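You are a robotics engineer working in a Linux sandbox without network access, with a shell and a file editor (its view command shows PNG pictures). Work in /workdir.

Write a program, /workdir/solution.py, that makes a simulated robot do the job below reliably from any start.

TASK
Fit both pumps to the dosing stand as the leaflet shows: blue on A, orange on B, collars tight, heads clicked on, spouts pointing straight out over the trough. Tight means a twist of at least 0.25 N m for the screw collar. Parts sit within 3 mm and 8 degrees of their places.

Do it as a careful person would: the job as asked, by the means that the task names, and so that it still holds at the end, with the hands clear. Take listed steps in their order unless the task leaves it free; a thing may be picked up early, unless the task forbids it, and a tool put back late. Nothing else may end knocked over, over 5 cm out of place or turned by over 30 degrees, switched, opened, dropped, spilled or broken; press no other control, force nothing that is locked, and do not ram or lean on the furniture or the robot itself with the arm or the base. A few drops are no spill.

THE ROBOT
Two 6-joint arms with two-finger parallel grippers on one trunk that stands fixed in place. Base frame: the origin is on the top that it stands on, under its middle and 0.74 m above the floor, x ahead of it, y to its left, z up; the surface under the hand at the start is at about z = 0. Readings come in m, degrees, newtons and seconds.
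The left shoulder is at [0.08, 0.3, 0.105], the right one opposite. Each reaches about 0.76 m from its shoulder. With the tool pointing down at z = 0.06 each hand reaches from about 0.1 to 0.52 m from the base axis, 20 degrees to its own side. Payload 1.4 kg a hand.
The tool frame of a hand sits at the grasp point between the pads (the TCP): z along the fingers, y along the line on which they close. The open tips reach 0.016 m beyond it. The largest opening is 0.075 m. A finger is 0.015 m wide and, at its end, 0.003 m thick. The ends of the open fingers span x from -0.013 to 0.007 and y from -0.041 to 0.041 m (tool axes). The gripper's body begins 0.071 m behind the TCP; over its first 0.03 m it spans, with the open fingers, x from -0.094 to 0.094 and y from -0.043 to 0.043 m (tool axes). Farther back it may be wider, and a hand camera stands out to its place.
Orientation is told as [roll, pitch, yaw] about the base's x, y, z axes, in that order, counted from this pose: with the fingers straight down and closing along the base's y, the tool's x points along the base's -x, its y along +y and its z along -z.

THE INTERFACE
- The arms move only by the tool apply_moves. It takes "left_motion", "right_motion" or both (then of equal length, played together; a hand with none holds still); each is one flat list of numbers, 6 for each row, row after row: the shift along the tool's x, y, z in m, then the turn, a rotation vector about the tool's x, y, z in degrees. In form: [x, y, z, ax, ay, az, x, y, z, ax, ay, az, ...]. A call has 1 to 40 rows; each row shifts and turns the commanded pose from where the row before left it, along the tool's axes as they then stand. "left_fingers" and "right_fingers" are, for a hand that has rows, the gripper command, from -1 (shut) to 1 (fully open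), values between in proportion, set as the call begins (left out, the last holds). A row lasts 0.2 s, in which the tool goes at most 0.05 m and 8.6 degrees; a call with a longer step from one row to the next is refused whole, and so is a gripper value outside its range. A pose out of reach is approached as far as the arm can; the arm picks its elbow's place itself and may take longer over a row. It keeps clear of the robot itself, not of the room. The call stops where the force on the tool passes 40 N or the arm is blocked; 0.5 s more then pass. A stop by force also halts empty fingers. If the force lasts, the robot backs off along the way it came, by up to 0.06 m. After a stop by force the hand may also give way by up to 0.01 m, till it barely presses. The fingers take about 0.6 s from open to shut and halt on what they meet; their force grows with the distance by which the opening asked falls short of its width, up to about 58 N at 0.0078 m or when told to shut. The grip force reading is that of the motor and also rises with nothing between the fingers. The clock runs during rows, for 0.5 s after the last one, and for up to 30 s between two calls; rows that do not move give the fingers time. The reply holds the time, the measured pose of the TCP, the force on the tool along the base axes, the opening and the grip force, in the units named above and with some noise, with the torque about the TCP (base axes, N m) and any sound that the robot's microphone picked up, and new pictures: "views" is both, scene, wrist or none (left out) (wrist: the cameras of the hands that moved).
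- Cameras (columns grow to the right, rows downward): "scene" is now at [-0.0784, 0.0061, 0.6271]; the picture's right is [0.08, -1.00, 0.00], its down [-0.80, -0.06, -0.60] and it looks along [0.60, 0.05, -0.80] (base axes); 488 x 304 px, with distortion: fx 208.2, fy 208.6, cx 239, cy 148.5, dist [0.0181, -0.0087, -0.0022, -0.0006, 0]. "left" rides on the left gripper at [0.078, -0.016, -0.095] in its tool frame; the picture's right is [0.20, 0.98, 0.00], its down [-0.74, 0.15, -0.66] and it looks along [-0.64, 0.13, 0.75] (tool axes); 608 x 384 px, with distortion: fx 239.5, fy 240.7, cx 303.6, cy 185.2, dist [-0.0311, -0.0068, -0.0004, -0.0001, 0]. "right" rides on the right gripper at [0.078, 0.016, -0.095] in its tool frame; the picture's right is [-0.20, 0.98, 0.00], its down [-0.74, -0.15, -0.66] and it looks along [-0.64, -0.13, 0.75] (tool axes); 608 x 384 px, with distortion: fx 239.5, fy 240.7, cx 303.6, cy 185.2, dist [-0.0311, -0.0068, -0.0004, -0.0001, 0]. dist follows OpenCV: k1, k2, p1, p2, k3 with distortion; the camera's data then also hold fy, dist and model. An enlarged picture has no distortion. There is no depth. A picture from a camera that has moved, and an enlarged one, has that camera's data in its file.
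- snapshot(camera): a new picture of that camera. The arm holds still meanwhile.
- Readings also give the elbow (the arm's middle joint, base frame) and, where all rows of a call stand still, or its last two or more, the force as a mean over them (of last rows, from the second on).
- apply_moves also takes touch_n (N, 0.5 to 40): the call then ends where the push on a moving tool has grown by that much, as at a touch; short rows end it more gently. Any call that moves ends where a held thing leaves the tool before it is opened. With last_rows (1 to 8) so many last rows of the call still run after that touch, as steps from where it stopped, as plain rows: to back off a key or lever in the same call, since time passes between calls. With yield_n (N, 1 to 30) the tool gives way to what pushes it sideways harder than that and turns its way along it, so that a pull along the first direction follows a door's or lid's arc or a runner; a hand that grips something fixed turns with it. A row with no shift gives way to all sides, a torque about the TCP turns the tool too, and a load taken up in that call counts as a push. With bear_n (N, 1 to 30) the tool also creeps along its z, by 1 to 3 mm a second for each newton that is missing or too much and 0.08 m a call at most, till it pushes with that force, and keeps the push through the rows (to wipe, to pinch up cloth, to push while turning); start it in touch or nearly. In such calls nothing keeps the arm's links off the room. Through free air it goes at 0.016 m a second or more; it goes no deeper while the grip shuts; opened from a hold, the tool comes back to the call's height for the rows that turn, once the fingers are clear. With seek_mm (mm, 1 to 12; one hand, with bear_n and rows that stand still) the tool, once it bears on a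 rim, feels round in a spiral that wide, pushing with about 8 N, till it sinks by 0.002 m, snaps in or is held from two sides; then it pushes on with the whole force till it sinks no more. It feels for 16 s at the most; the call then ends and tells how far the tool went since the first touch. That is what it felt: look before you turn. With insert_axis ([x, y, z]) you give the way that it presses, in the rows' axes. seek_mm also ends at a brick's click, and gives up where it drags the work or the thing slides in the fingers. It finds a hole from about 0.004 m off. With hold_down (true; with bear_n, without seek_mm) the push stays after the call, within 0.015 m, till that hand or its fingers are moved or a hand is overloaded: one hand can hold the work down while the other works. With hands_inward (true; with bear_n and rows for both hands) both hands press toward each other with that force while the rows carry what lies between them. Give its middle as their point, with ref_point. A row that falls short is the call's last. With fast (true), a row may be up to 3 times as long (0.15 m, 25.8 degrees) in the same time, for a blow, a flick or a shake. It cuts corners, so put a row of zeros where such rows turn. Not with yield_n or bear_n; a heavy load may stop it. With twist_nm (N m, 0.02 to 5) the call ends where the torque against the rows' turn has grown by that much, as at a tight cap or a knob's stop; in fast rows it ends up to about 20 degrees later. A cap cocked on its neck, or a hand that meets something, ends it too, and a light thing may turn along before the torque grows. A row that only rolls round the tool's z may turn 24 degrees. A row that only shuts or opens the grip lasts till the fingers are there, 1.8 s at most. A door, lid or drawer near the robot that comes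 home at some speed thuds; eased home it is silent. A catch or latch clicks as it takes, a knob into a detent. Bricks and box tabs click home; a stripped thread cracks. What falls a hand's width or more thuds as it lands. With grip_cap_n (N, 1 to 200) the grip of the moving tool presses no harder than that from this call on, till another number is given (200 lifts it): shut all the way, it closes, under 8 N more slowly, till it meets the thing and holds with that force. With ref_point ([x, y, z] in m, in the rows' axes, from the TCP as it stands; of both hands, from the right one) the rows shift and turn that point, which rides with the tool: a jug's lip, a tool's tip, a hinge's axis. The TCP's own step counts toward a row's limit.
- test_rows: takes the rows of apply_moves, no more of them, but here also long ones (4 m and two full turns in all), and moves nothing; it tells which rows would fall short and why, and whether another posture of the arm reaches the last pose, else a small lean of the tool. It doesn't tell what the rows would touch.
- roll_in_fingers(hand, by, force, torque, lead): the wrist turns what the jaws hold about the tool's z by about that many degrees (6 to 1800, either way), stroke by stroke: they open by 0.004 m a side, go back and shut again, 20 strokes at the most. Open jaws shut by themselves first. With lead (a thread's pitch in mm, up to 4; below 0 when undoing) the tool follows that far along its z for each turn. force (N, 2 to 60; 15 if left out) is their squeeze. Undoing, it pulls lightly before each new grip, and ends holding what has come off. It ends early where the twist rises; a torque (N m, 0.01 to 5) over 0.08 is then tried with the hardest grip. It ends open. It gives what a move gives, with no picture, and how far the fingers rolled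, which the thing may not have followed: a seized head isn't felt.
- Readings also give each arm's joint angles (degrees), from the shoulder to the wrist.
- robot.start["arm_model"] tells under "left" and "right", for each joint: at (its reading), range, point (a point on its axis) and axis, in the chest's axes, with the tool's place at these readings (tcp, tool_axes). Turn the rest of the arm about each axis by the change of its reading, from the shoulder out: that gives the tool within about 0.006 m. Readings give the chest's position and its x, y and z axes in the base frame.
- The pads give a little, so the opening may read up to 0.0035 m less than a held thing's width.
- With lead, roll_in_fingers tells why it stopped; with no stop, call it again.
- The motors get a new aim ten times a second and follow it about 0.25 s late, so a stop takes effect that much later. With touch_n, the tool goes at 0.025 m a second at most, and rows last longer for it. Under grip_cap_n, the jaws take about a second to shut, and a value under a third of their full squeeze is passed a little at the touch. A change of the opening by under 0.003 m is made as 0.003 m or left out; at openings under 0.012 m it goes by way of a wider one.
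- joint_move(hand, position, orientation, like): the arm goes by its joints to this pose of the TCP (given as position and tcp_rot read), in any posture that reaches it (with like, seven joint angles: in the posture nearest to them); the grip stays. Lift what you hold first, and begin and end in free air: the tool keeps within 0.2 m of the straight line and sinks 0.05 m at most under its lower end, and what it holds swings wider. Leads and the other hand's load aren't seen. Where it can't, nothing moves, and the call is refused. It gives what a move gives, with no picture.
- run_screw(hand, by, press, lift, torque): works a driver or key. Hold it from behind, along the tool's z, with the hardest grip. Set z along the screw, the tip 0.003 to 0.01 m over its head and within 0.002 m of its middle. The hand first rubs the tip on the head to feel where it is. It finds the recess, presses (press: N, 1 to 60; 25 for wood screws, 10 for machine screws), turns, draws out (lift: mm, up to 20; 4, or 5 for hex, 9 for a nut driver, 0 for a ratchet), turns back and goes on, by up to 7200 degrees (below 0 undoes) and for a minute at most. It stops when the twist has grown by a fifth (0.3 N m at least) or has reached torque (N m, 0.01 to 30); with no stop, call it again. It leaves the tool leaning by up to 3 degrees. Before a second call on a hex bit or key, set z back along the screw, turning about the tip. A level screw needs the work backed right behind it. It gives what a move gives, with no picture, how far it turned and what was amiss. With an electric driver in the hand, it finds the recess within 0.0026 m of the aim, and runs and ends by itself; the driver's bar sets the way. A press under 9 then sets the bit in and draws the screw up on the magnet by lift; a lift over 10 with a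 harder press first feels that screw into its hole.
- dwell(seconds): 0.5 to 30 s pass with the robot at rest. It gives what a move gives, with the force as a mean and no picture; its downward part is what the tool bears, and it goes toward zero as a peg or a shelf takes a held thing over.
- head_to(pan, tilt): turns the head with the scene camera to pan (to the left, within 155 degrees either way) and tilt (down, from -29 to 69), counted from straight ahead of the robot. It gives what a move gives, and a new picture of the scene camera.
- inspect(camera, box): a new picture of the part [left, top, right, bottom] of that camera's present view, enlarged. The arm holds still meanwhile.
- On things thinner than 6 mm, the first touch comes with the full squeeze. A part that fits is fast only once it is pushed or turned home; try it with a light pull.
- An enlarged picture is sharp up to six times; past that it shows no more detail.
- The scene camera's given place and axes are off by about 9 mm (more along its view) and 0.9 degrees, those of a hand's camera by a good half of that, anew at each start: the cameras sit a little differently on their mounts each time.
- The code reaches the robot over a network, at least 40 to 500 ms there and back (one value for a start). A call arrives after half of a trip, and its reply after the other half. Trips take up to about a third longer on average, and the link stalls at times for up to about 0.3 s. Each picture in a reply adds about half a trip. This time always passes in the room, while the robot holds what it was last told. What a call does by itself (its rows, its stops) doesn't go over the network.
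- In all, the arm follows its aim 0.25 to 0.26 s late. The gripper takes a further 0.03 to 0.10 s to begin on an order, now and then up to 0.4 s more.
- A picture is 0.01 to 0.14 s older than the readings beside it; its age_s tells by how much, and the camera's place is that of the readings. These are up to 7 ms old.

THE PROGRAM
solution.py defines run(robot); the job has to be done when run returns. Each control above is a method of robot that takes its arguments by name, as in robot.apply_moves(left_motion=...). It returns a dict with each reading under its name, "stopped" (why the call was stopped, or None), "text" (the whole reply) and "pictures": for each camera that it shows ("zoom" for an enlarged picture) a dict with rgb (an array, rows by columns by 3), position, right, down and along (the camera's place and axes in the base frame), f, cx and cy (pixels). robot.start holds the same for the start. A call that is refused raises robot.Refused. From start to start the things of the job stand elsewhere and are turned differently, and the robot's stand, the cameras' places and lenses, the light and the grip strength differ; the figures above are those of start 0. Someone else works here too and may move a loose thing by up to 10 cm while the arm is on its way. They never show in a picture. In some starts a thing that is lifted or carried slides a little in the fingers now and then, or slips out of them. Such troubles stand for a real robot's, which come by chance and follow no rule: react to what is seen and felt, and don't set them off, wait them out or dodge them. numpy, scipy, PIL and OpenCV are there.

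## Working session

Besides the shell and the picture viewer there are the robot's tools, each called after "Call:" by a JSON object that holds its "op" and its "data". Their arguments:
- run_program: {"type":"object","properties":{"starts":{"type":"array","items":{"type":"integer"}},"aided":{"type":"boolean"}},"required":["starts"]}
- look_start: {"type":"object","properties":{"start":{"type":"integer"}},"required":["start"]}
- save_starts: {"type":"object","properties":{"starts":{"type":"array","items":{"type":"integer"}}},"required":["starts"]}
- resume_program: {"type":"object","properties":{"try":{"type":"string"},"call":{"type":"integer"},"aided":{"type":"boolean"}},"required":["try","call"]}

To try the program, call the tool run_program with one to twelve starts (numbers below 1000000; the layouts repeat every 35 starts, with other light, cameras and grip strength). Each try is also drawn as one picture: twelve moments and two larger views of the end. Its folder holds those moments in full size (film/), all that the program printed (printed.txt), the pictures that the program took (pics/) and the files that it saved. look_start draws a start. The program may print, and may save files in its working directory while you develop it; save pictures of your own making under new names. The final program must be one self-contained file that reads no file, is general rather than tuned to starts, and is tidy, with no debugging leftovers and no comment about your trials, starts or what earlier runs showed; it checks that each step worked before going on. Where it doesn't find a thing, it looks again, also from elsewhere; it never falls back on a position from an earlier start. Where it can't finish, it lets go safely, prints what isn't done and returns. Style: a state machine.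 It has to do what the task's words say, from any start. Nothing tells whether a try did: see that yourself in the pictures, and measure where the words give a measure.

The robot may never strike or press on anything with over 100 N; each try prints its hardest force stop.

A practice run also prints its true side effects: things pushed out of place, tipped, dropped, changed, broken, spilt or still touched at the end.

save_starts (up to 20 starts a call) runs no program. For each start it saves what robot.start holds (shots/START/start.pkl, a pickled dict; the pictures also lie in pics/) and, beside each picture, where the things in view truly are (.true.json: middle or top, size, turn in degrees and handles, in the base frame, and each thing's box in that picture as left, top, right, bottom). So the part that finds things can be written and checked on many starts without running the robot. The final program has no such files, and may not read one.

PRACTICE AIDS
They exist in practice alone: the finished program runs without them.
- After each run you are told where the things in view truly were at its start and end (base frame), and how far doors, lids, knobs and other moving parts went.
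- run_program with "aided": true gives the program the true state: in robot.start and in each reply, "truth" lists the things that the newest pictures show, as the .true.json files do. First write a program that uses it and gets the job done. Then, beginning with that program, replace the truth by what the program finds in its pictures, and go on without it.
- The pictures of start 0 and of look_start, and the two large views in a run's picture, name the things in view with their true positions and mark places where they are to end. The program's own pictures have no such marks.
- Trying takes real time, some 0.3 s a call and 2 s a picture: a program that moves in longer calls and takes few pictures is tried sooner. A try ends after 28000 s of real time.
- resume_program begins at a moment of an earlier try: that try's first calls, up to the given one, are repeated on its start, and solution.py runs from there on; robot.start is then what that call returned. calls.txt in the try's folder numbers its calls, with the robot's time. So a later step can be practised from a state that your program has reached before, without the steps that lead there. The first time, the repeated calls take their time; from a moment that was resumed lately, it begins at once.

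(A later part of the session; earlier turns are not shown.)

```bash
cd /workdir; cat cfg.json; wc -l src/*.py
```

```text
{"keep":["choose","recover"],"patch":"p_drop.py","drops":{"barrel":1,"collar":2,"ring":2,"head":2},"late":0.05,"fit":1,"wall":3900}
   110 src/10_geometry.py
   113 src/20_mesh.py
    92 src/25_models.py
   122 src/27_robot_model.py
   223 src/30_vision.py
   183 src/35_finder.py
   191 src/40_belief.py
   194 src/45_arm.py
   202 src/50_scene.py
   350 src/60_planner.py
   529 src/70_job.py
  2309 total
```

```bash
cd /workdir; cat src/70_job.py
```

```text
# ---------------------------------------------------------------- the job

# For each kind of part, in mm: the height of its seat over the neck; how far over that it comes clear of the pump;
# how far over that an edge of it can catch; and the height of that edge in the part.
SEATS = {'barrel': (0, 97, 41, -41), 'collar': (-13, 72.5, 45.2, 17.8), 'ring': (7, 52.5, 43, 0),
         'head': (49.8, 10, 9.5, 0)}
THREAD_DEPTH = 9 * MM
THREAD_TURN = 1090 * DEG
PIN_LENGTH = 9.5 * MM
TIGHT = 0.65    # The twist to be read on a tight collar: twice what is asked, and the joints' friction.
# Where a part that catches is tried next, along and across the hand camera's line of sight.
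FUMBLES = np.array([(0, 0), (0, 0), (1.2, 0), (-1.2, 0), (0.6, 1), (-0.6, -1), (-0.6, 1), (0.6, -1),
                    (2.3, 0), (-2.3, 0)]) * MM


class Step:
    """One line of the leaflet: a part of this kind goes on the pump of this paint."""

    def __init__(self, scene, name, paint):
        self.name, self.paint = name, paint
        self.choices = [part for part in scene.parts if part.kind.name == name and part.kind.paint in (paint, BLACK)]
        self.base = scene.stand if name == 'barrel' else scene.barrels[paint]
        height, self.entry, self.catch, self.edge = np.multiply(SEATS[name], MM)
        self.local = (frame(origin=NECKS[paint]) @ spin(EZ, heading(TO_TROUGH)) if name == 'barrel'
                      else shift(z=height))
        self.travel = THREAD_DEPTH * (name == 'collar')
        self.part = None
        self.done = False
        self.setbacks = self.regrips = self.searches = self.turned = 0
        self.doubted = set()

    @property
    def seat(self):
        return self.base.pose @ self.local

    def assume(self, part, height):
        """Takes it that the part is on the pump, this far above its seat."""
        self.part, part.known = part, True
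        part.put(self.base, self.local @ shift(z=height), part.play(np.array([0.6, 0.6, 2]), np.array([1.5, 1.5, 3])))

    def __str__(self):
        return f'the {self.name} of the {PAINT_NAMES[self.paint]} pump'


class Job:
    """A state machine: each state is a method that returns the next one."""

    def __init__(self, robot):
        self.scene = Scene(robot)
        self.planner = Planner(self.scene)
        self.steps = [Step(self.scene, name, paint) for name in SEATS for paint in PAINT_NAMES]
        self.step, self.arm = self.steps[0], self.scene.arms[0]
        self.part = self.plan = self.stroke = None
        self.looked_over = False
        self.state = self.begin

    def advance(self):
        if max(self.step.setbacks, self.step.regrips) > 12:
            self.state = self.give_up
        try:
            self.state = self.state()
        except (Setback, ValueError) as setback:
            print(f'Setback with {self.step}: {setback}')
            self.step.setbacks += 1
            self.state = self.recover

    # Finding and choosing

    def begin(self):
        for arm in self.scene.arms:
            arm.glide(tool_pose((0.36, 0.3 * arm.side, 0.2), 0, 20 * DEG), 25 * MM)
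            self.park(arm)
        self.scene.survey()
        for arm in self.scene.arms:
            self.search_with([arm])
            self.search_with([arm])
        return self.choose

    def search(self):
        """Looks for the part from ever new places, and now and then whether it has fallen onto its pump."""
        step = self.step
        step.searches += 1
        if step.searches % 5:
            self.search_with(self.scene.arms)
        else:
            step.assume(min(step.choices, key=lambda part: part.known), step.travel)
        return self.choose

    def choose(self):
        if all(step.done for step in self.steps):
            return self.finish
        self.step = step = next(step for step in self.steps if not step.done)
        if not self.scene.stand.known:
            raise Setback('the stand is nowhere to be seen')
        if step.part:
            self.part = step.part
            return self.check
        parts = [part for part in step.choices if part in self.scene.loose_parts()]
        if not parts:
            return self.search
        options = []
        for part in parts:
            seatings = self.planner.seatings(part, step)
            plan = self.planner.direct(part, postures_of(part), seatings)
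            if plan:
                options.append((plan.cost, part, plan))
            if not plan or plan.cost > 5:
                cost, plan, _, _ = self.planner.aside(part, self.planner.picks(part), seatings)
                options.append((cost + 2 + step.regrips, part, plan))
        _, self.part, plan = min(options, key=lambda option: option[0])
        self.plan = plan or self.planner.shove(self.part)
        return self.approach

    # Taking and carrying

    def approach(self):
        part, plan = self.part, self.plan
        if plan is None:
            part.known = part is self.step.part
            raise Setback('neither hand can take it')
        self.arm = arm = plan.arm
        self.looked_over = False
        part.reframe(inverse(part.pose) @ plan.pose)
        arm.set_jaws(plan.opening)
        self.travel(arm, backed_off(part.pose @ plan.tool, HOVER))
        self.heed(self.scene.look(arm.camera))
        self.heed(self.scene.look(arm.camera, part.corners), part)
        if not plan.grips:
            return self.shove
        arm.settle(backed_off(part.pose @ plan.tool, 25 * MM), 2 * MM)
        return self.grasp

    def shove(self):
        arm, part, plan = self.arm, self.part, self.plan
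        self.step.regrips += 1
        for height in (25 * MM, 8 * MM, 0.0):
            arm.settle(shift(z=height) @ part.pose @ plan.tool, 1.5 * MM, TIP)
        arm.glide(plan.shove @ part.pose @ plan.tool, 3 * MM, False)
        part.put(self.scene.room, plan.shove @ part.pose, part.play(5, 3))
        self.withdraw()
        return self.review

    def grasp(self):
        arm, part, plan = self.arm, self.part, self.plan
        arm.settle(part.pose @ plan.tool, 2 * MM)
        self.heed(self.scene.look(arm.camera, part.corners))
        arm.settle(part.pose @ plan.tool, MM)
        arm.set_jaws(0, 30)
        if abs(arm.opening - plan.grips.width) > 5 * MM:
            raise Setback('the jaws did not close on it')
        part.attach(arm.tool)
        arm.load = part
        return self.turn_head if part is self.step.part else self.lift

    def lift(self):
        self.withdraw()
        self.find_in_hand(2.5, 6.0)
        return self.carry

    def carry(self):
        arm, part, step = self.arm, self.part, self.step
        turns = spin(EZ, np.arange(0, 360 if part.kind.round else 1, 5) * DEG)
        costs = self.planner.rate_seating(arm, part, step.seat @ inverse(part.local @ turns), step, self.plan.opening)
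        if not self.plan.grips.for_fitting or costs.min() > 4 + self.plan.cost:
            return self.set_aside
        part.reframe(turns[costs.argmin()])
        self.travel(arm, self.tool_over_seat(step.entry + 10 * MM))
        self.find_in_hand(1.0, 3.0)
        self.heed(self.scene.look(arm.camera))
        return getattr(self, 'fit_' + step.name)

    def set_aside(self):
        self.step.regrips += 1
        self.lay_down(self.planner.seatings(self.part, self.step))
        return self.choose if self.part.known else self.review

    # Fitting

    def fit_barrel(self):
        self.align(103 * MM, -97 * MM, 2 * MM)
        self.watch()
        self.align(101 * MM, -97 * MM, 2 * MM)
        self.lower_to(58 * MM)
        self.enter()
        self.lower_to(MM, 15 * MM)
        return self.release

    def fit_collar(self):
        self.pass_pin()
        self.enter()
        self.lower_to(20 * MM)
        self.watch()
        self.align(15.5 * MM, 0.0, MM)
        return self.release

    def fit_ring(self):
        """A ring that binds on the stem is let go there, and slides on by itself."""
        self.pass_pin()
        self.enter()
        for height in (20 * MM, 4 * MM):
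            if self.height() < height + 20 * MM:
                self.arm.glide(self.tool_over_seat(height), 4 * MM, False)
        return self.release

    def fit_head(self):
        arm = self.arm
        arm.set_jaws(0)
        for offset in FUMBLES:
            self.align(14 * MM, 0.0, 2 * MM)
            self.watch()
            self.align(11.5 * MM, 0.0, 0.5 * MM, offset)
            arm.glide(self.tool_over_seat(6 * MM, offset), 2 * MM, False)
            for force in (5, 9):
                arm.push(self.tool_over_seat(6 * MM, offset), self.point_of_part(0.0), force)
            self.watch()
            if self.height() < 7.7 * MM:
                return self.press
            arm.glide(self.tool_over_seat(14 * MM), free=False)
        raise Setback('it does not go onto the pin')

    def press(self):
        arm, socket = self.arm, self.point_of_part(0.0)
        replies = (arm.push(self.tool_over_seat(3 * MM), socket, force)['text'] for force in range(13, 32, 3))
        if not any('snap' in reply or 'click' in reply for reply in replies):
            self.watch()
            if self.height() > 1.5 * MM:
                raise Setback('it does not click on')
        self.step.part = self.part
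        arm.push(self.tool_over_seat(self.height()), socket, -6)
        self.watch()
        if self.height() > 3 * MM:
            self.step.part = None
            raise Setback('it comes off under a light pull')
        return self.turn_head

    def turn_head(self):
        """Brings the spout of a head that is clicked on straight out over the trough."""
        for _ in range(4):
            if abs(self.misfit()[5]) < 2 * DEG:
                break
            self.arm.glide(self.tool_over_seat(self.height()), free=False)
            self.watch()
        return self.release

    def release(self):
        self.arm.relax()
        self.arm.set_jaws(self.plan.opening)
        self.arm.load = None
        self.step.assume(self.part, self.step.travel)
        self.withdraw()
        return self.check

    def check(self):
        """Makes sure that a part that was left on the pump sits as it should."""
        step, part = self.step, self.part
        if not self.find_on_pump():
            step.part, part.known = None, False
            raise Setback('it is not to be seen')
        misfit = self.misfit()
        if misfit[2] > step.travel + 3 * MM or length(misfit[3:5]) > 8 * DEG:
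            step.part = None
            part.attach(self.scene.room)
            raise Setback('it does not sit right')
        if step.name == 'collar':
            return self.take_collar
        if step.name == 'head' and abs(misfit[5]) > 4.5 * DEG:
            self.step.regrips += 1
            self.plan = self.planner.direct(part, [part.pose], self.planner.seatings(part, step))
            return self.approach
        step.done = True
        return self.choose

    # Screwing a collar down

    def take_collar(self):
        self.arm, self.stroke = self.planner.stroke(self.part, self.step)
        self.step.turned = 0.0
        self.arm.set_jaws(COLLAR_WIDTH + SLACK)
        self.travel(self.arm, shift(z=HOVER) @ self.stroke_poses()[-1])
        self.watch()
        self.arm.glide(self.stroke_poses()[-1])
        return self.screw

    def screw(self):
        arm, step = self.arm, self.step
        self.scene.stand.loosen(spread_of(np.array([0.4, 0.4, 0]), np.array([0, 0, 0.2])))
        self.part.loosen(self.part.play(np.array([0.2, 0.2, 1.0]), 0.4))
        self.watch(False)
        if self.height() / THREAD_DEPTH > 1.3 - 0.7 * step.turned / THREAD_TURN:
            raise Setback('it does not draw down')
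        arm.drive(arm.postures(self.stroke_poses()[::-1]))
        self.watch(False)
        poses = self.stroke_poses()
        arm.settle(poses[0], 1.2 * MM, PAD)
        arm.set_jaws(0, 40)
        if abs(arm.opening - COLLAR_WIDTH) > 5 * MM:
            raise Setback('the jaws did not close on it')
        left = self.height()
        step.turned += Grips.AZIMUTHS[len(poses) - 1]
        poses = shift(z=-np.minimum(np.linspace(0, 1.2 * MM, len(poses)), max(left, 0))) @ poses
        swing = (6 if left > 2 * MM else 3.5) * DEG
        poses = [pose for a, b in zip(poses, poses[1:]) for pose in steps_between(a, b, 0.01, swing)]
        if not arm.drive(arm.postures(np.array(poses)), False, twist_nm=0.25) and left < 3.5 * MM:
            return self.tighten
        arm.set_jaws(COLLAR_WIDTH + SLACK)
        return self.screw

    def tighten(self):
        arm, part = self.arm, self.part
        axis = inverse(arm.tool.pose) @ part.pose
        for _ in range(10):
            arm.send([arm.aim @ axis @ spin(EZ, -2 * DEG) @ inverse(axis)], 0, grip_cap_n=200)
            if arm.moment[2] > TIGHT:
                self.step.done = True
                break
        arm.relax()
        arm.set_jaws(COLLAR_WIDTH + SLACK)
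        if not self.step.done:
            return self.screw
        self.scene.stand.loosen(spread_of(np.array([1, 1, 0]), np.array([0, 0, 0.6])))
        part.loosen(part.play(np.array([0.2, 0.2, 1.0]), 0.4))
        self.withdraw()
        self.watch()
        return self.choose

    # Setbacks and the end

    def recover(self):
        """Gets the hand clear of whatever it was doing."""
        arm, part, step = self.arm, self.arm.load, self.step
        self.planner.shun(arm)
        arm.relax()
        if part and (part is step.part or abs(arm.opening - self.plan.grips.width) > 0.4 * self.plan.grips.width):
            part.attach(self.scene.room)
            part.known, arm.load = False, None
            if length(self.misfit()[:2]) < 10 * MM:
                step.assume(part, step.travel)
        if not arm.load:
            arm.set_jaws(arm.opening + SLACK)
        if self.planner.gaps(arm, arm.joints[None])[0] < 15 * MM:
            self.withdraw()
        if self.scene.missing_parts():
            self.scene.search(arm.camera)
        return self.review

    def review(self):
        """Looks everything over anew."""
        self.scene.find_fixtures()
        for arm in self.scene.arms:
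            self.park(arm)
        self.scene.survey()
        if not self.arm.load:
            return self.choose
        self.find_in_hand(4.0, 15.0)
        return self.carry

    def give_up(self):
        with contextlib.suppress(Setback, ValueError):
            self.recover()
            if self.arm.load:
                self.lay_down([])
            self.park(self.arm)
        print('Not done:', ', '.join(str(step) for step in self.steps if not step.done))

    def finish(self):
        """Takes the hands away, and then checks the heads once more."""
        for arm in self.scene.arms:
            self.park(arm)
        if self.looked_over:
            return print('Both pumps are fitted.')
        self.looked_over = True
        self.scene.find_fixtures()
        for step in self.steps:
            step.done = step.name != 'head'
        return self.choose

    # Moving a part over its pump

    def tool_over_seat(self, height, offset=(0, 0)):
        across = self.arm.tool.pose[:3, 1]
        aside = frame(origin=np.dot(offset, [np.cross(across, EZ), across]))
        return aside @ self.step.seat @ shift(z=height) @ inverse(self.part.local)

    def point_of_part(self, height):
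        return carry(self.part.local, EZ * height)

    def misfit(self):
        """The shift and the turn from the seat to the part."""
        pose = inverse(self.step.seat) @ self.part.pose
        yaw = heading(pose[:, 0])
        return twist_of(pose @ spin(EZ, -yaw)) + (0, 0, 0, 0, 0, yaw)

    def height(self):
        return self.misfit()[2]

    def stroke_poses(self):
        neck = self.scene.stand.pose @ frame(origin=NECKS[self.step.paint])
        return neck @ shift(z=carry(inverse(neck), self.part.pose[:3, 3])[2]) @ self.stroke

    def align(self, height, level, tolerance, offset=(0, 0)):
        """Holds the part at that height over its seat; the tolerance is for that level of the part."""
        self.arm.settle(self.tool_over_seat(height, offset), tolerance, self.point_of_part(level))

    def lower_to(self, height, shortfall=8 * MM):
        self.arm.glide(self.tool_over_seat(height), 4 * MM, False)
        if self.height() > height + shortfall:
            raise Setback('it sticks on its way down')

    def pass_pin(self):
        step = self.step
        self.align(step.entry + 4 * MM, step.edge, 2 * MM)
        self.watch()
        self.align(step.catch + PIN_LENGTH + 3 * MM, step.edge, 1.2 * MM)

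    def enter(self):
        """Lowers the part past the height at which it can catch; if it does, tries again beside the aim."""
        step = self.step
        for offset in FUMBLES:
            self.watch()
            self.align(step.catch + 3 * MM, step.edge, 0.5 * MM, offset)
            self.arm.glide(self.tool_over_seat(step.catch - 10 * MM, offset), 3 * MM, False)
            if self.height() < step.catch - 5 * MM:
                return
            self.arm.glide(self.tool_over_seat(step.catch + 3 * MM), free=False)
        raise Setback('it catches on its way down')

    def lay_down(self, seatings):
        """Sets the held part down on a free spot, if possible one from which it can be fitted."""
        arm, part, plan = self.arm, self.part, self.plan
        _, plan, held, resting = self.planner.aside(part, [Plan(0.0, arm, part.pose, plan.grips, inverse(part.local))],
                                                    seatings)
        if plan is None:
            raise Setback('there is no room to set it down')
        self.travel(arm, backed_off(held @ plan.tool, HOVER))
        if seatings:
            self.find_in_hand(1.0, 3.0)
            self.heed(self.scene.look(arm.camera))
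        arm.settle(shift(z=8 * MM) @ held @ inverse(part.local), 2 * MM)
        arm.glide(held @ inverse(part.local), 4 * MM, False)
        arm.set_jaws(plan.opening)
        arm.load = None
        part.attach(self.scene.room)
        self.withdraw()
        part.put(self.scene.room, resting, part.play(3, 6))
        part.known = self.scene.look(arm.camera, part.corners).get(part, False)

    # Looking

    def slacken(self, millimetres, degrees):
        """Allows that the held part has slid or turned between the jaws by about this much."""
        arm, part, middle = self.arm, self.part, self.plan.grips.middle
        pivot = transfer(frame(origin=middle[:3, 3]))
        part.loosen(pivot @ part.play(millimetres, degrees) @ pivot.T)
        ends = carry(middle, [EZ * 0.01, -EZ * 0.01])
        across = part.local[1, :3]
        gains = np.hstack([[across, across], np.cross(ends, across)]) @ part.gain_from(arm.tool)
        self.scene.room.measure(gains, -carry(part.local, ends)[:, 1], np.eye(2) * (0.6 * MM) ** 2)

    def find_in_hand(self, millimetres, degrees):
        self.slacken(millimetres, degrees)
        self.heed(self.scene.refine(self.arm.camera.take(self.part.corners), [self.part]), self.part)

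    def find_on_pump(self):
        """Seeks the part where it should be, and then where it may have caught."""
        for height in (np.clip(self.height(), 0, self.step.travel), self.step.catch):
            self.step.assume(self.part, height)
            if self.look_at_pump([self.arm.camera, self.scene.camera]).get(self.part):
                return True
        return False

    def look_at_pump(self, cameras):
        """Looks closely at the part and the pump that it goes on, and tells what any of the cameras found."""
        neck = self.scene.stand.pose @ frame(origin=NECKS[self.step.paint])
        points = np.vstack([self.part.corners, carry(neck, circle(0.025, -0.016))])
        verdicts = {}
        for camera in cameras:
            if camera.faces(neck[:3, 3]):
                for thing, found in self.scene.look(camera, points[points[:, 2] > 0.09]).items():
                    verdicts[thing] = found or verdicts.get(thing, False)
        return verdicts

    def watch(self, also_from_head=True):
        if self.arm.load:
            self.slacken(0.5, 1.5)
        self.heed(self.look_at_pump([self.arm.camera] + [self.scene.camera] * also_from_head))

    def heed(self, verdicts, needed=None):
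        """A thing that wasn't found is a setback: always if it is needed, else once in a step."""
        missed = {thing for thing, found in verdicts.items() if not found} - self.step.doubted
        if needed and not verdicts.get(needed):
            missed.add(needed)
            needed.known = needed.parent is not self.scene.room
        self.step.doubted |= missed
        if missed:
            raise Setback('not found where expected: ' + ', '.join(sorted(thing.name for thing in missed)))

    def search_with(self, arms):
        self.arm, pose = self.planner.vantage(arms)
        self.travel(self.arm, pose)
        self.scene.search(self.arm.camera)

    # Moving the arms

    def withdraw(self):
        self.arm.glide(self.planner.way_out(self.arm), 8 * MM, False)

    def travel(self, arm, pose):
        """Takes the tool to that pose. An empty hand stops to get its bearings before it enters close quarters."""
        for other in self.scene.arms:
            if other is not arm:
                self.park(other)
        route = self.planner.route(arm, arm.postures(pose))
        roomy = np.flatnonzero(self.planner.gaps(arm, route) > 18 * MM)
        if not arm.load and len(roomy) and roomy[-1] < len(route) - 1:
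            arm.drive(route[:roomy[-1] + 1])
            self.scene.look(arm.camera)
            route = self.planner.route(arm, arm.postures(pose))
        arm.drive(route)

    def park(self, arm):
        pose = tool_pose((0.14, 0.56 * arm.side, 0.2), 72 * DEG * arm.side, 20 * DEG)
        if length(arm.tool.pose[:3, 3] - pose[:3, 3]) > 0.04:
            arm.drive(self.planner.route(arm, arm.postures(pose)))


def run(robot):
    job = Job(robot)
    while job.state:
        job.advance()
```

```bash
cd /workdir; cat src/45_arm.py src/50_scene.py
```

```text
# ---------------------------------------------------------------- cameras and arms

class Setback(Exception):
    """A step did not go as it should."""


class Camera(Place):
    FINEST = 0.2 * MM    # The least that a pixel is to span; the models are no truer than that.

    def __init__(self, robot, name, lens, parent, local, covariance, arm=None):
        super().__init__(parent, local, covariance)
        self.robot, self.name, self.lens, self.arm = robot, name, lens, arm
        self.told_mount = local
        lens.camera = self

    def take(self, points=None):
        """A new view: the whole one, or enlarged to what holds these points of the room."""
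        if points is None:
            view = View(self.robot.snapshot(camera=self.name)['pictures'][self.name], self)
        else:
            view = View(self.robot.inspect(camera=self.name, box=self.box(points))['pictures']['zoom'], self)
        if self.arm:
            self.arm.take_in_pose(view.told @ inverse(self.told_mount), self.arm.joints, 0.2 * DEG)
        return view

    def faces(self, point):
        return angle_between(carry(inverse(self.pose), point), EZ) < 45 * DEG

    def box(self, points):
        size = np.array([self.lens.width, self.lens.height])
        points = carry(inverse(self.pose), points)
        pixels = np.clip(self.lens.pixels(points), 0, size)
        least = max(1 / 6, self.lens.focal[0] * self.FINEST / max(points[:, 2].mean(), 0.06))
        half = size / 2 * np.clip((np.ptp(pixels, axis=0) / size).max() * 1.2 + 0.03, least, 0.95)
        middle = np.clip((pixels.min(0) + pixels.max(0)) / 2, half, size - half)
        return np.clip([middle - half, middle + half], 0, size).ravel().tolist()


class Arm:
    """Moves one arm. Its poses are true ones, as far as the cameras have shown them; postures are as read."""

    WANDER = spread_of(1.0, 0.25)
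    JITTER = spread_of(0.12, 0.08)

    def __init__(self, robot, room, name):
        self.robot, self.name, self.side = robot, name, SIDES[name]
        self.mounting = shift(0.06, 0.3 * self.side)
        self.foot = Place(room, self.mounting, spread_of(2.5, 0.6))
        self.linkage = Linkage(self.foot)
        self.flange = Place(self.linkage, np.eye(4), spread_of(3, 1.7))
        self.tool = Place(self.flange, np.eye(4), self.WANDER)
        self.fingers = [Thing(self.tool, finger_kind(side), 'finger') for side in (1, -1)]
        self.load = None
        self.take_in(robot.start)
        self.lag = Lag(self.reading)
        lens = View(robot.start['pictures'][name])
        self.camera = Camera(robot, name, lens, self.tool, inverse(self.reading) @ lens.told,
                             spread_of(np.array([3, 3, 6]), 0.45), self)

    @property
    def joints(self):
        return self.linkage.joints

    @property
    def aim(self):
        return self.lag.aim.pose

    def take_in(self, reply):
        tilt = Rotation.from_euler('xyz', reply[self.name + '_tcp_rot'], degrees=True).as_matrix()
        swing, shoulder, _, elbow, pitch, bend, roll = reply[self.name + '_joint angles']
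        joints = np.array([-self.side * swing, shoulder, elbow, pitch, self.side * (bend - 90), self.side * roll])
        self.take_in_pose(frame(tilt, reply[self.name + '_position']) @ TOOL_DOWN, joints * DEG, 0.04 * DEG)
        self.opening = reply[self.name + '_width']
        self.force = np.array(reply[self.name + '_ft_force'])
        self.moment = np.array(reply[self.name + '_moment'])
        for side, finger in zip((1, -1), self.fingers):
            finger.local = shift(y=side * self.opening / 2)

    def take_in_pose(self, reading, joints, doubt):
        """Takes in a reading of the tool's pose, together with joint angles that are that doubtful."""
        self.reading = reading
        links = self.mounting @ link_poses(joints)
        slopes = joint_slopes(links)
        joints = joints + slopes.T @ np.linalg.solve(slopes @ slopes.T + spread_of(0.08, 0.04) / doubt ** 2,
                                                     twist_of(inverse(links[-1]) @ reading))
        kept = np.exp(-length(joints - self.joints))
        self.tool.local = nudge(twist_of(self.tool.local) * kept)
        self.tool.loosen(self.WANDER * (1 - kept ** 2) + self.JITTER, kept)
        self.linkage.set(joints)

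    def postures(self, poses):
        """The postures that bring the tool truly to these poses."""
        joints = solve_joints(inverse(self.foot.pose) @ poses @ inverse(self.flange.local @ self.tool.local))
        return joints - self.linkage.error(joints - self.linkage.errors[:6])

    def links(self, postures):
        links = self.foot.pose @ self.linkage.links(postures)
        links[-1] = links[-1] @ self.flange.local @ self.tool.local
        return links

    def casings(self, camera):
        """What of this arm, fingers aside, may hide things from that camera."""
        links = self.links(self.joints)
        bodies = [(PALM, links[-1])] + [(shape, links[k]) for k, shape in LINK_CASINGS.items()]
        return bodies[:3] if camera is self.camera else bodies + [(HAND_CASING, links[-1])]

    def balls(self, postures, opening):
        """Centres (for each posture) and radii of balls that fill the hand and the forearm."""
        links = self.links(postures)
        sets = [(links[-1], jaw_balls(opening)), (links[-1], HAND_BALLS * (1, self.side, 1, 1))]
        sets += [(links[k], balls) for k, balls in LINK_BALLS.items()]
        return (np.concatenate([carry(link, balls[:, :3]) for link, balls in sets], -2),
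                np.concatenate([balls[:, 3] for _, balls in sets]))

    def send(self, aims, opening=None, **options):
        """One call, with a row for each of these commanded poses. Falling short of one counts as a stop."""
        rows = []
        for before, after in zip([self.aim, *aims], aims):
            rows += (twist_of(inverse(before) @ after) / (1, 1, 1, DEG, DEG, DEG)).round(7).tolist()
        options[self.name + '_motion'] = rows
        if opening is not None:
            options[self.name + '_fingers'] = float(np.clip(2 * opening / WIDEST - 1, -1, 1))
        try:
            reply = self.robot.apply_moves(**options)
        except self.robot.Refused as refusal:
            raise Setback(f'a move was refused: {refusal}') from refusal
        self.take_in(reply)
        self.lag.aim.reframe(inverse(self.aim) @ aims[-1])
        if 'out of reach' in reply['text']:
            reply['stopped'] = reply['stopped'] or f'the {self.name} arm falls short'
        if reply['stopped']:
            self.lag.aim.put(self.lag.room, self.reading, spread_of(2, 0.5))
        return reply

    def command(self, postures, **options):
        """Commands these postures, one a row if they are close enough. Gives why it stopped, if it did."""
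        aims = [self.aim]
        for aim in self.mounting @ link_poses(np.asarray(postures))[-1]:
            aims += steps_between(aims[-1], aim, 48 * MM, 8.3 * DEG)
        for first in range(1, len(aims), 40):
            stop = self.send(aims[first:first + 40], **options)['stopped']
            if stop:
                return stop
        return None

    def drive(self, postures, free=True, **options):
        """Goes through the postures, and tells whether to the end. Only a stop on twist is no setback.

        Each joint is led by as much as it lags; moves in free air teach how much that is.
        """
        postures = np.asarray(postures)
        if joint_room(postures).min() < min(joint_room(self.joints), 0) - DEG:
            raise Setback('a pose is out of reach')
        ways = [np.zeros(6)]
        for step in np.diff([self.joints, *postures], axis=0):
            ways.append(np.clip(ways[-1] + step / (0.08 * DEG), -1, 1))
        ways = np.rint(ways[1:])
        self.lag.leave(length(postures[-1] - self.joints))
        stop = self.command(postures + self.lag.at(postures, ways), **options)
        if stop and 'torque' not in stop:
            raise Setback(stop)
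        if free:
            self.lag.learn(postures[-1], ways[-1], postures[-1] - self.joints)
        return not stop

    def push(self, pose, point, force):
        """Has a point of the tool, which rests on something in that pose, bear down on it without tilting."""
        posture = self.postures(pose)
        down = -force * pose[2, :3]
        torques = np.concatenate([down, np.cross(point, down)]) @ joint_slopes(link_poses(posture))
        aim = self.mounting @ link_poses(posture + self.lag.at(posture, 0) + torques / JOINT_STIFFNESS)[-1]
        return self.send(steps_between(self.aim, aim, 6 * MM, 2 * DEG))

    def glide(self, pose, stride=12 * MM, free=True):
        """Takes the tool straight to that pose."""
        self.drive(self.postures(np.array(steps_between(self.tool.pose, pose, stride, 4 * DEG))), free)

    def settle(self, pose, tolerance=0.8 * MM, point=np.zeros(3)):
        """Glides there, and again, until that point of the tool is close enough; height counts less."""
        for attempt in range(8):
            miss = length((carry(pose, point) - carry(self.tool.pose, point)) * (1, 1, 0.6))
            tilt = length(turn_of(inverse(pose) @ self.tool.pose))
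            if max(miss / tolerance, tilt / DEG) < 1 + 0.3 * max(attempt - 3, 0):
                return
            if attempt > 2 and miss > 5 * MM:
                raise Setback(f'something holds the {self.name} hand back')
            self.glide(pose)

    def relax(self):
        """Stops pressing on whatever the hand has met."""
        self.send(steps_between(self.aim, self.reading, 10 * MM, 4 * DEG))

    def set_jaws(self, opening, force=200):
        self.send([self.aim] * 2, opening, grip_cap_n=force)
# ---------------------------------------------------------------- the table and what is on it

PAINT_NAMES = {BLUE: 'blue', ORANGE: 'orange'}
RING_HEIGHTS = {BLUE: 12, ORANGE: 27}


class Scene:
    """Keeps track of all things, from whatever picture is handed in."""

    TILES = [grid([0.13, 0.52], [y - 0.2, y + 0.2], [0.0]) for y in (0.0, 0.32, -0.32)]
    SPOTS = grid(np.arange(0.1, 0.56, 0.03), np.arange(-0.54, 0.55, 0.03), [0.015])
    STANDING = spread_of(np.array([8, 8, 0.15]), np.array([0.05, 0.05, 3]))

    def __init__(self, robot):
        self.room = Room()
        self.arms = [Arm(robot, self.room, name) for name in SIDES]
        lens = View(robot.head_to(pan=0, tilt=57)['pictures']['scene'])
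        self.camera = Camera(robot, 'scene', lens, self.room, lens.told, spread_of(np.array([6, 6, 10]), 0.9))
        self.stand = Thing(self.room, stand_kind(), 'stand')
        self.boards = [Thing(self.room, board_kind(side), name + ' board') for name, side in SIDES.items()]
        self.leaflet = Thing(self.room, leaflet_kind(), 'leaflet')
        self.ranges = {self.stand: ((0.12, 0.5), (-0.3, 0.31), (0, 360)),
                       self.boards[0]: ((0.15, 0.55), (-0.05, 0.51), (-138, -41)),
                       self.boards[1]: ((0.15, 0.55), (-0.5, 0.06), (-138, -41)),
                       self.leaflet: ((0.4, 0.75), (-0.35, 0.36), (-126, -50))}
        self.fixtures = list(self.ranges)
        self.barrels = self.pair(barrel_kind)
        self.rings = self.pair(lambda paint: ring_kind(paint, RING_HEIGHTS[paint]))
        self.heads = self.pair(head_kind)
        collar = collar_kind()
        self.collars = [Thing(self.room, collar, 'collar') for _ in PAINT_NAMES]
        self.parts = [*self.barrels.values(), *self.collars, *self.rings.values(), *self.heads.values()]
        self.unseen = np.ones(len(self.SPOTS))
        for arm in self.arms:
            self.refine(arm.camera.lens, arm.fingers)

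    def pair(self, kind_of):
        kinds = {paint: kind_of(paint) for paint in PAINT_NAMES}
        return {paint: Thing(self.room, kind, f'{PAINT_NAMES[paint]} {kind.name}') for paint, kind in kinds.items()}

    def things(self, but=()):
        return [thing for thing in self.fixtures + self.parts if thing.known and thing not in but]

    def bodies(self, camera, but=()):
        """All that may hide something from that camera, as shapes with their poses in the room."""
        things = self.things(but) + [finger for arm in self.arms for finger in arm.fingers if finger not in but]
        return ([thing.body for thing in things] + [(FOOTING, np.eye(4))]
                + [body for arm in self.arms for body in arm.casings(camera)])

    def ground(self, points):
        """The height of the table, or of the floor that each point is over or has sunk into a little."""
        height = np.zeros(points.shape[:-1])
        for thing in self.things():
            for floor in thing.kind.floors:
                over = floor.distance(thing.pose, points * (1, 1, 0) + EZ * floor.top / 2) < 0
                height = np.maximum(height, floor.top * (over & (points[..., 2] > floor.top - 20 * MM)))
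        return height

    def clearance(self, centres, radii, but=()):
        """How far each ball is from the nearest thing, up to 40 mm."""
        flat, radii = centres.reshape(-1, 3), np.broadcast_to(radii, centres.shape[:-1]).ravel()
        gaps = np.minimum(flat[:, 2] - radii, 40 * MM)
        squares = (flat ** 2).sum(1)
        for pose, blocks in [(np.eye(4), FOOTING_BLOCKS)] + [(t.pose, t.kind.blocks) for t in self.things(but)]:
            for block in blocks:
                middle = carry(pose, block.pose[:3, 3])
                near = np.flatnonzero(squares - 2 * (flat @ middle) + middle @ middle
                                      < (block.radius + radii + gaps) ** 2)
                if len(near):
                    gaps[near] = np.minimum(gaps[near], block.distance(pose, flat[near]) - radii[near])
        return gaps.reshape(centres.shape[:-1])

    def showing(self, view, thing):
        """How many edge samples of a thing should show in a view, and which share of all that is."""
        to_camera = inverse(view.pose)
        others = [(shape, to_camera @ pose) for shape, pose in self.bodies(view.camera, [thing])]
        edges = Edges(view, thing.kind.shape, to_camera @ thing.pose, others)
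        return len(edges.points), len(edges.points) / edges.expected

    def fit(self, view, things, play=0.0):
        """Fits things to a view as far as the doubt about them, and this play, lets them move."""
        to_camera = inverse(view.pose)
        bodies = [(thing.kind.shape, to_camera @ thing.pose) for thing in things]
        others = [(shape, to_camera @ pose) for shape, pose in self.bodies(view.camera, things)]
        gains = np.vstack([thing.gain_from(view.camera) for thing in things])
        prior = gains @ self.room.covariance @ gains.T + block_diag(*[self.blur(*body) + play for body in bodies])
        return gains, prior, best_fit(view, bodies, others, prior)

    def refine(self, view, things):
        """Learns from where these things show. Tells, for each that is in view, whether it was found."""
        shares = {thing: self.showing(view, thing) for thing in things}
        tracked = [thing for thing in things if shares[thing][0] >= 25]
        missed = []
        while tracked:
            gains, prior, fit = self.fit(view, tracked)
            if fit.support.min() >= 0.6:
                self.room.learn(gains, prior, fit.twists, fit.covariance)
                break
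            missed.append(tracked.pop(fit.support.argmin()))
        return {thing: thing in tracked or self.retrace(view, thing)
                for thing in things if thing in tracked or (thing in missed and shares[thing][1] > 0.3)}

    def retrace(self, view, thing):
        """Seeks a thing close to where it was, as if it had been nudged."""
        play = self.STANDING if thing in self.fixtures else thing.play(4, 10)
        gains, prior, fit = self.fit(view, [thing], play)
        if fit.support[0] < 0.78 or fit.hits[0] < 25:
            return False
        thing.loosen(play)
        self.room.learn(gains, prior, fit.twists, fit.covariance)
        return True

    @staticmethod
    def blur(shape, pose):
        """The doubt that a good fit leaves, most of it in the distance."""
        sight = inverse(pose)[:3, 3] - shape.middle
        deep = np.concatenate([sight * (0.002 + 0.12 * MM / min(shape.radius, 0.05)), np.zeros(3)])
        return spread_of(0.1 + 0.3 * length(sight), 0.012 / shape.radius) + np.outer(deep, deep)

    def look(self, camera, points=None):
        """Looks at these points, or all round, and learns from whatever shows."""
        return self.refine(camera.take(points), self.things())

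    def in_sight(self, camera, pose):
        """Which spots of the table a camera sees well from that pose."""
        points, rays = carry(inverse(pose), self.SPOTS), pose[:3, 3] - self.SPOTS
        seen = (camera.lens.within(camera.lens.pixels(points), 20) & (points[:, 2] > 0.03)
                & (rays[:, 2] > 0.5 * length(rays)))
        passed = self.SPOTS[seen] + rays[seen] / rays[seen, 2:] * np.linspace(0.015, 0.08, 5)[:, None, None]
        seen[seen] = (self.clearance(passed, 0.0, self.parts) > 10 * MM).all(0)
        return seen

    def search(self, camera):
        """Looks all round with that camera, also for what is missing."""
        view = camera.take()
        self.refine(view, self.things())
        self.unseen[self.in_sight(camera, camera.pose)] *= 0.1
        self.find_parts([view])

    def find_fixtures(self):
        view = self.camera.take()
        verdicts = self.refine(view, [thing for thing in self.fixtures if thing.known])
        missing = [thing for thing in self.fixtures if not verdicts.get(thing, thing.known)]
        for thing in missing:
            thing.known = False
        for thing in missing:
            pose, support = find_fixture(view, thing.kind, *self.ranges[thing], self.bodies(self.camera, self.parts))
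            thing.put(self.room, on_table(*pose[:2, 3], heading(pose[:, 0])), self.STANDING)
            thing.known = support > 0.6
        self.refine(view, [thing for thing in missing if thing.known])

    def loose_parts(self):
        return [part for part in self.parts if part.known and part.parent is self.room]

    def missing_parts(self):
        return [part for part in self.parts if not part.known]

    def survey(self):
        """Looks over the whole table with the head's camera."""
        self.find_fixtures()
        views = [self.camera.take(tile) for tile in self.TILES]
        verdicts = [self.refine(view, self.things()) for view in views]
        for part in self.loose_parts():
            votes = [verdict[part] for verdict in verdicts if part in verdict]
            part.known = any(votes) or not votes
        self.find_parts(views)
        self.unseen[:] = 1.0
        self.search(self.camera)

    def sightings(self, view, paint, near=None):
        """For each patch of that paint, how each missing kind would explain it."""
        kinds = dict.fromkeys(part.kind for part in self.missing_parts() if part.kind.paint == paint)
        found = []
        for level in (0.0, CANISTER_TOP) if kinds else ():
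            search = Search(view, self.bodies(view.camera), self.ground, level)
            for pixel, patch in search.patches(paint):
                if near is None or length(view.ground(pixel, near[2]) - near) < 0.045:
                    found += [(kind, search.sighting(kind, pixel, patch)) for kind in kinds]
        return [(sighting.score, kind, sighting, view) for kind, sighting in found if sighting]

    def find_parts(self, views):
        """Seeks the missing parts in these views, and confirms each find in an enlarged picture."""
        for paint in (BLUE, ORANGE, BLACK):
            leads = [lead for view in views for lead in self.sightings(view, paint)]
            tried = []
            for score, kind, sighting, view in sorted(leads, key=lambda lead: -lead[0]):
                spot = carry(sighting.pose, kind.anchor)
                if score < 0.4 or all(part.kind is not kind for part in self.missing_parts()):
                    continue
                if any(length(spot - old) < 0.025 for old in tried):
                    continue
                tried.append(spot)
                close = view.camera.take(np.vstack([carry(sighting.pose, kind.shape.corners),
                                                    spot + grid([-0.04, 0.04], [-0.04, 0.04], [0])]))
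                self.refine(close, self.things())
                score, kind, sighting, _ = max(self.sightings(close, paint, spot), key=lambda lead: lead[0],
                                               default=(0, None, None, None))
                if score > (0.58 if paint == BLACK else 0.66):
                    part = next(part for part in self.missing_parts() if part.kind is kind)
                    part.put(close.camera, inverse(close.pose) @ sighting.pose, sighting.covariance + spread_of(0.5, 1))
                    part.attach(self.room)
                    part.known = True
```

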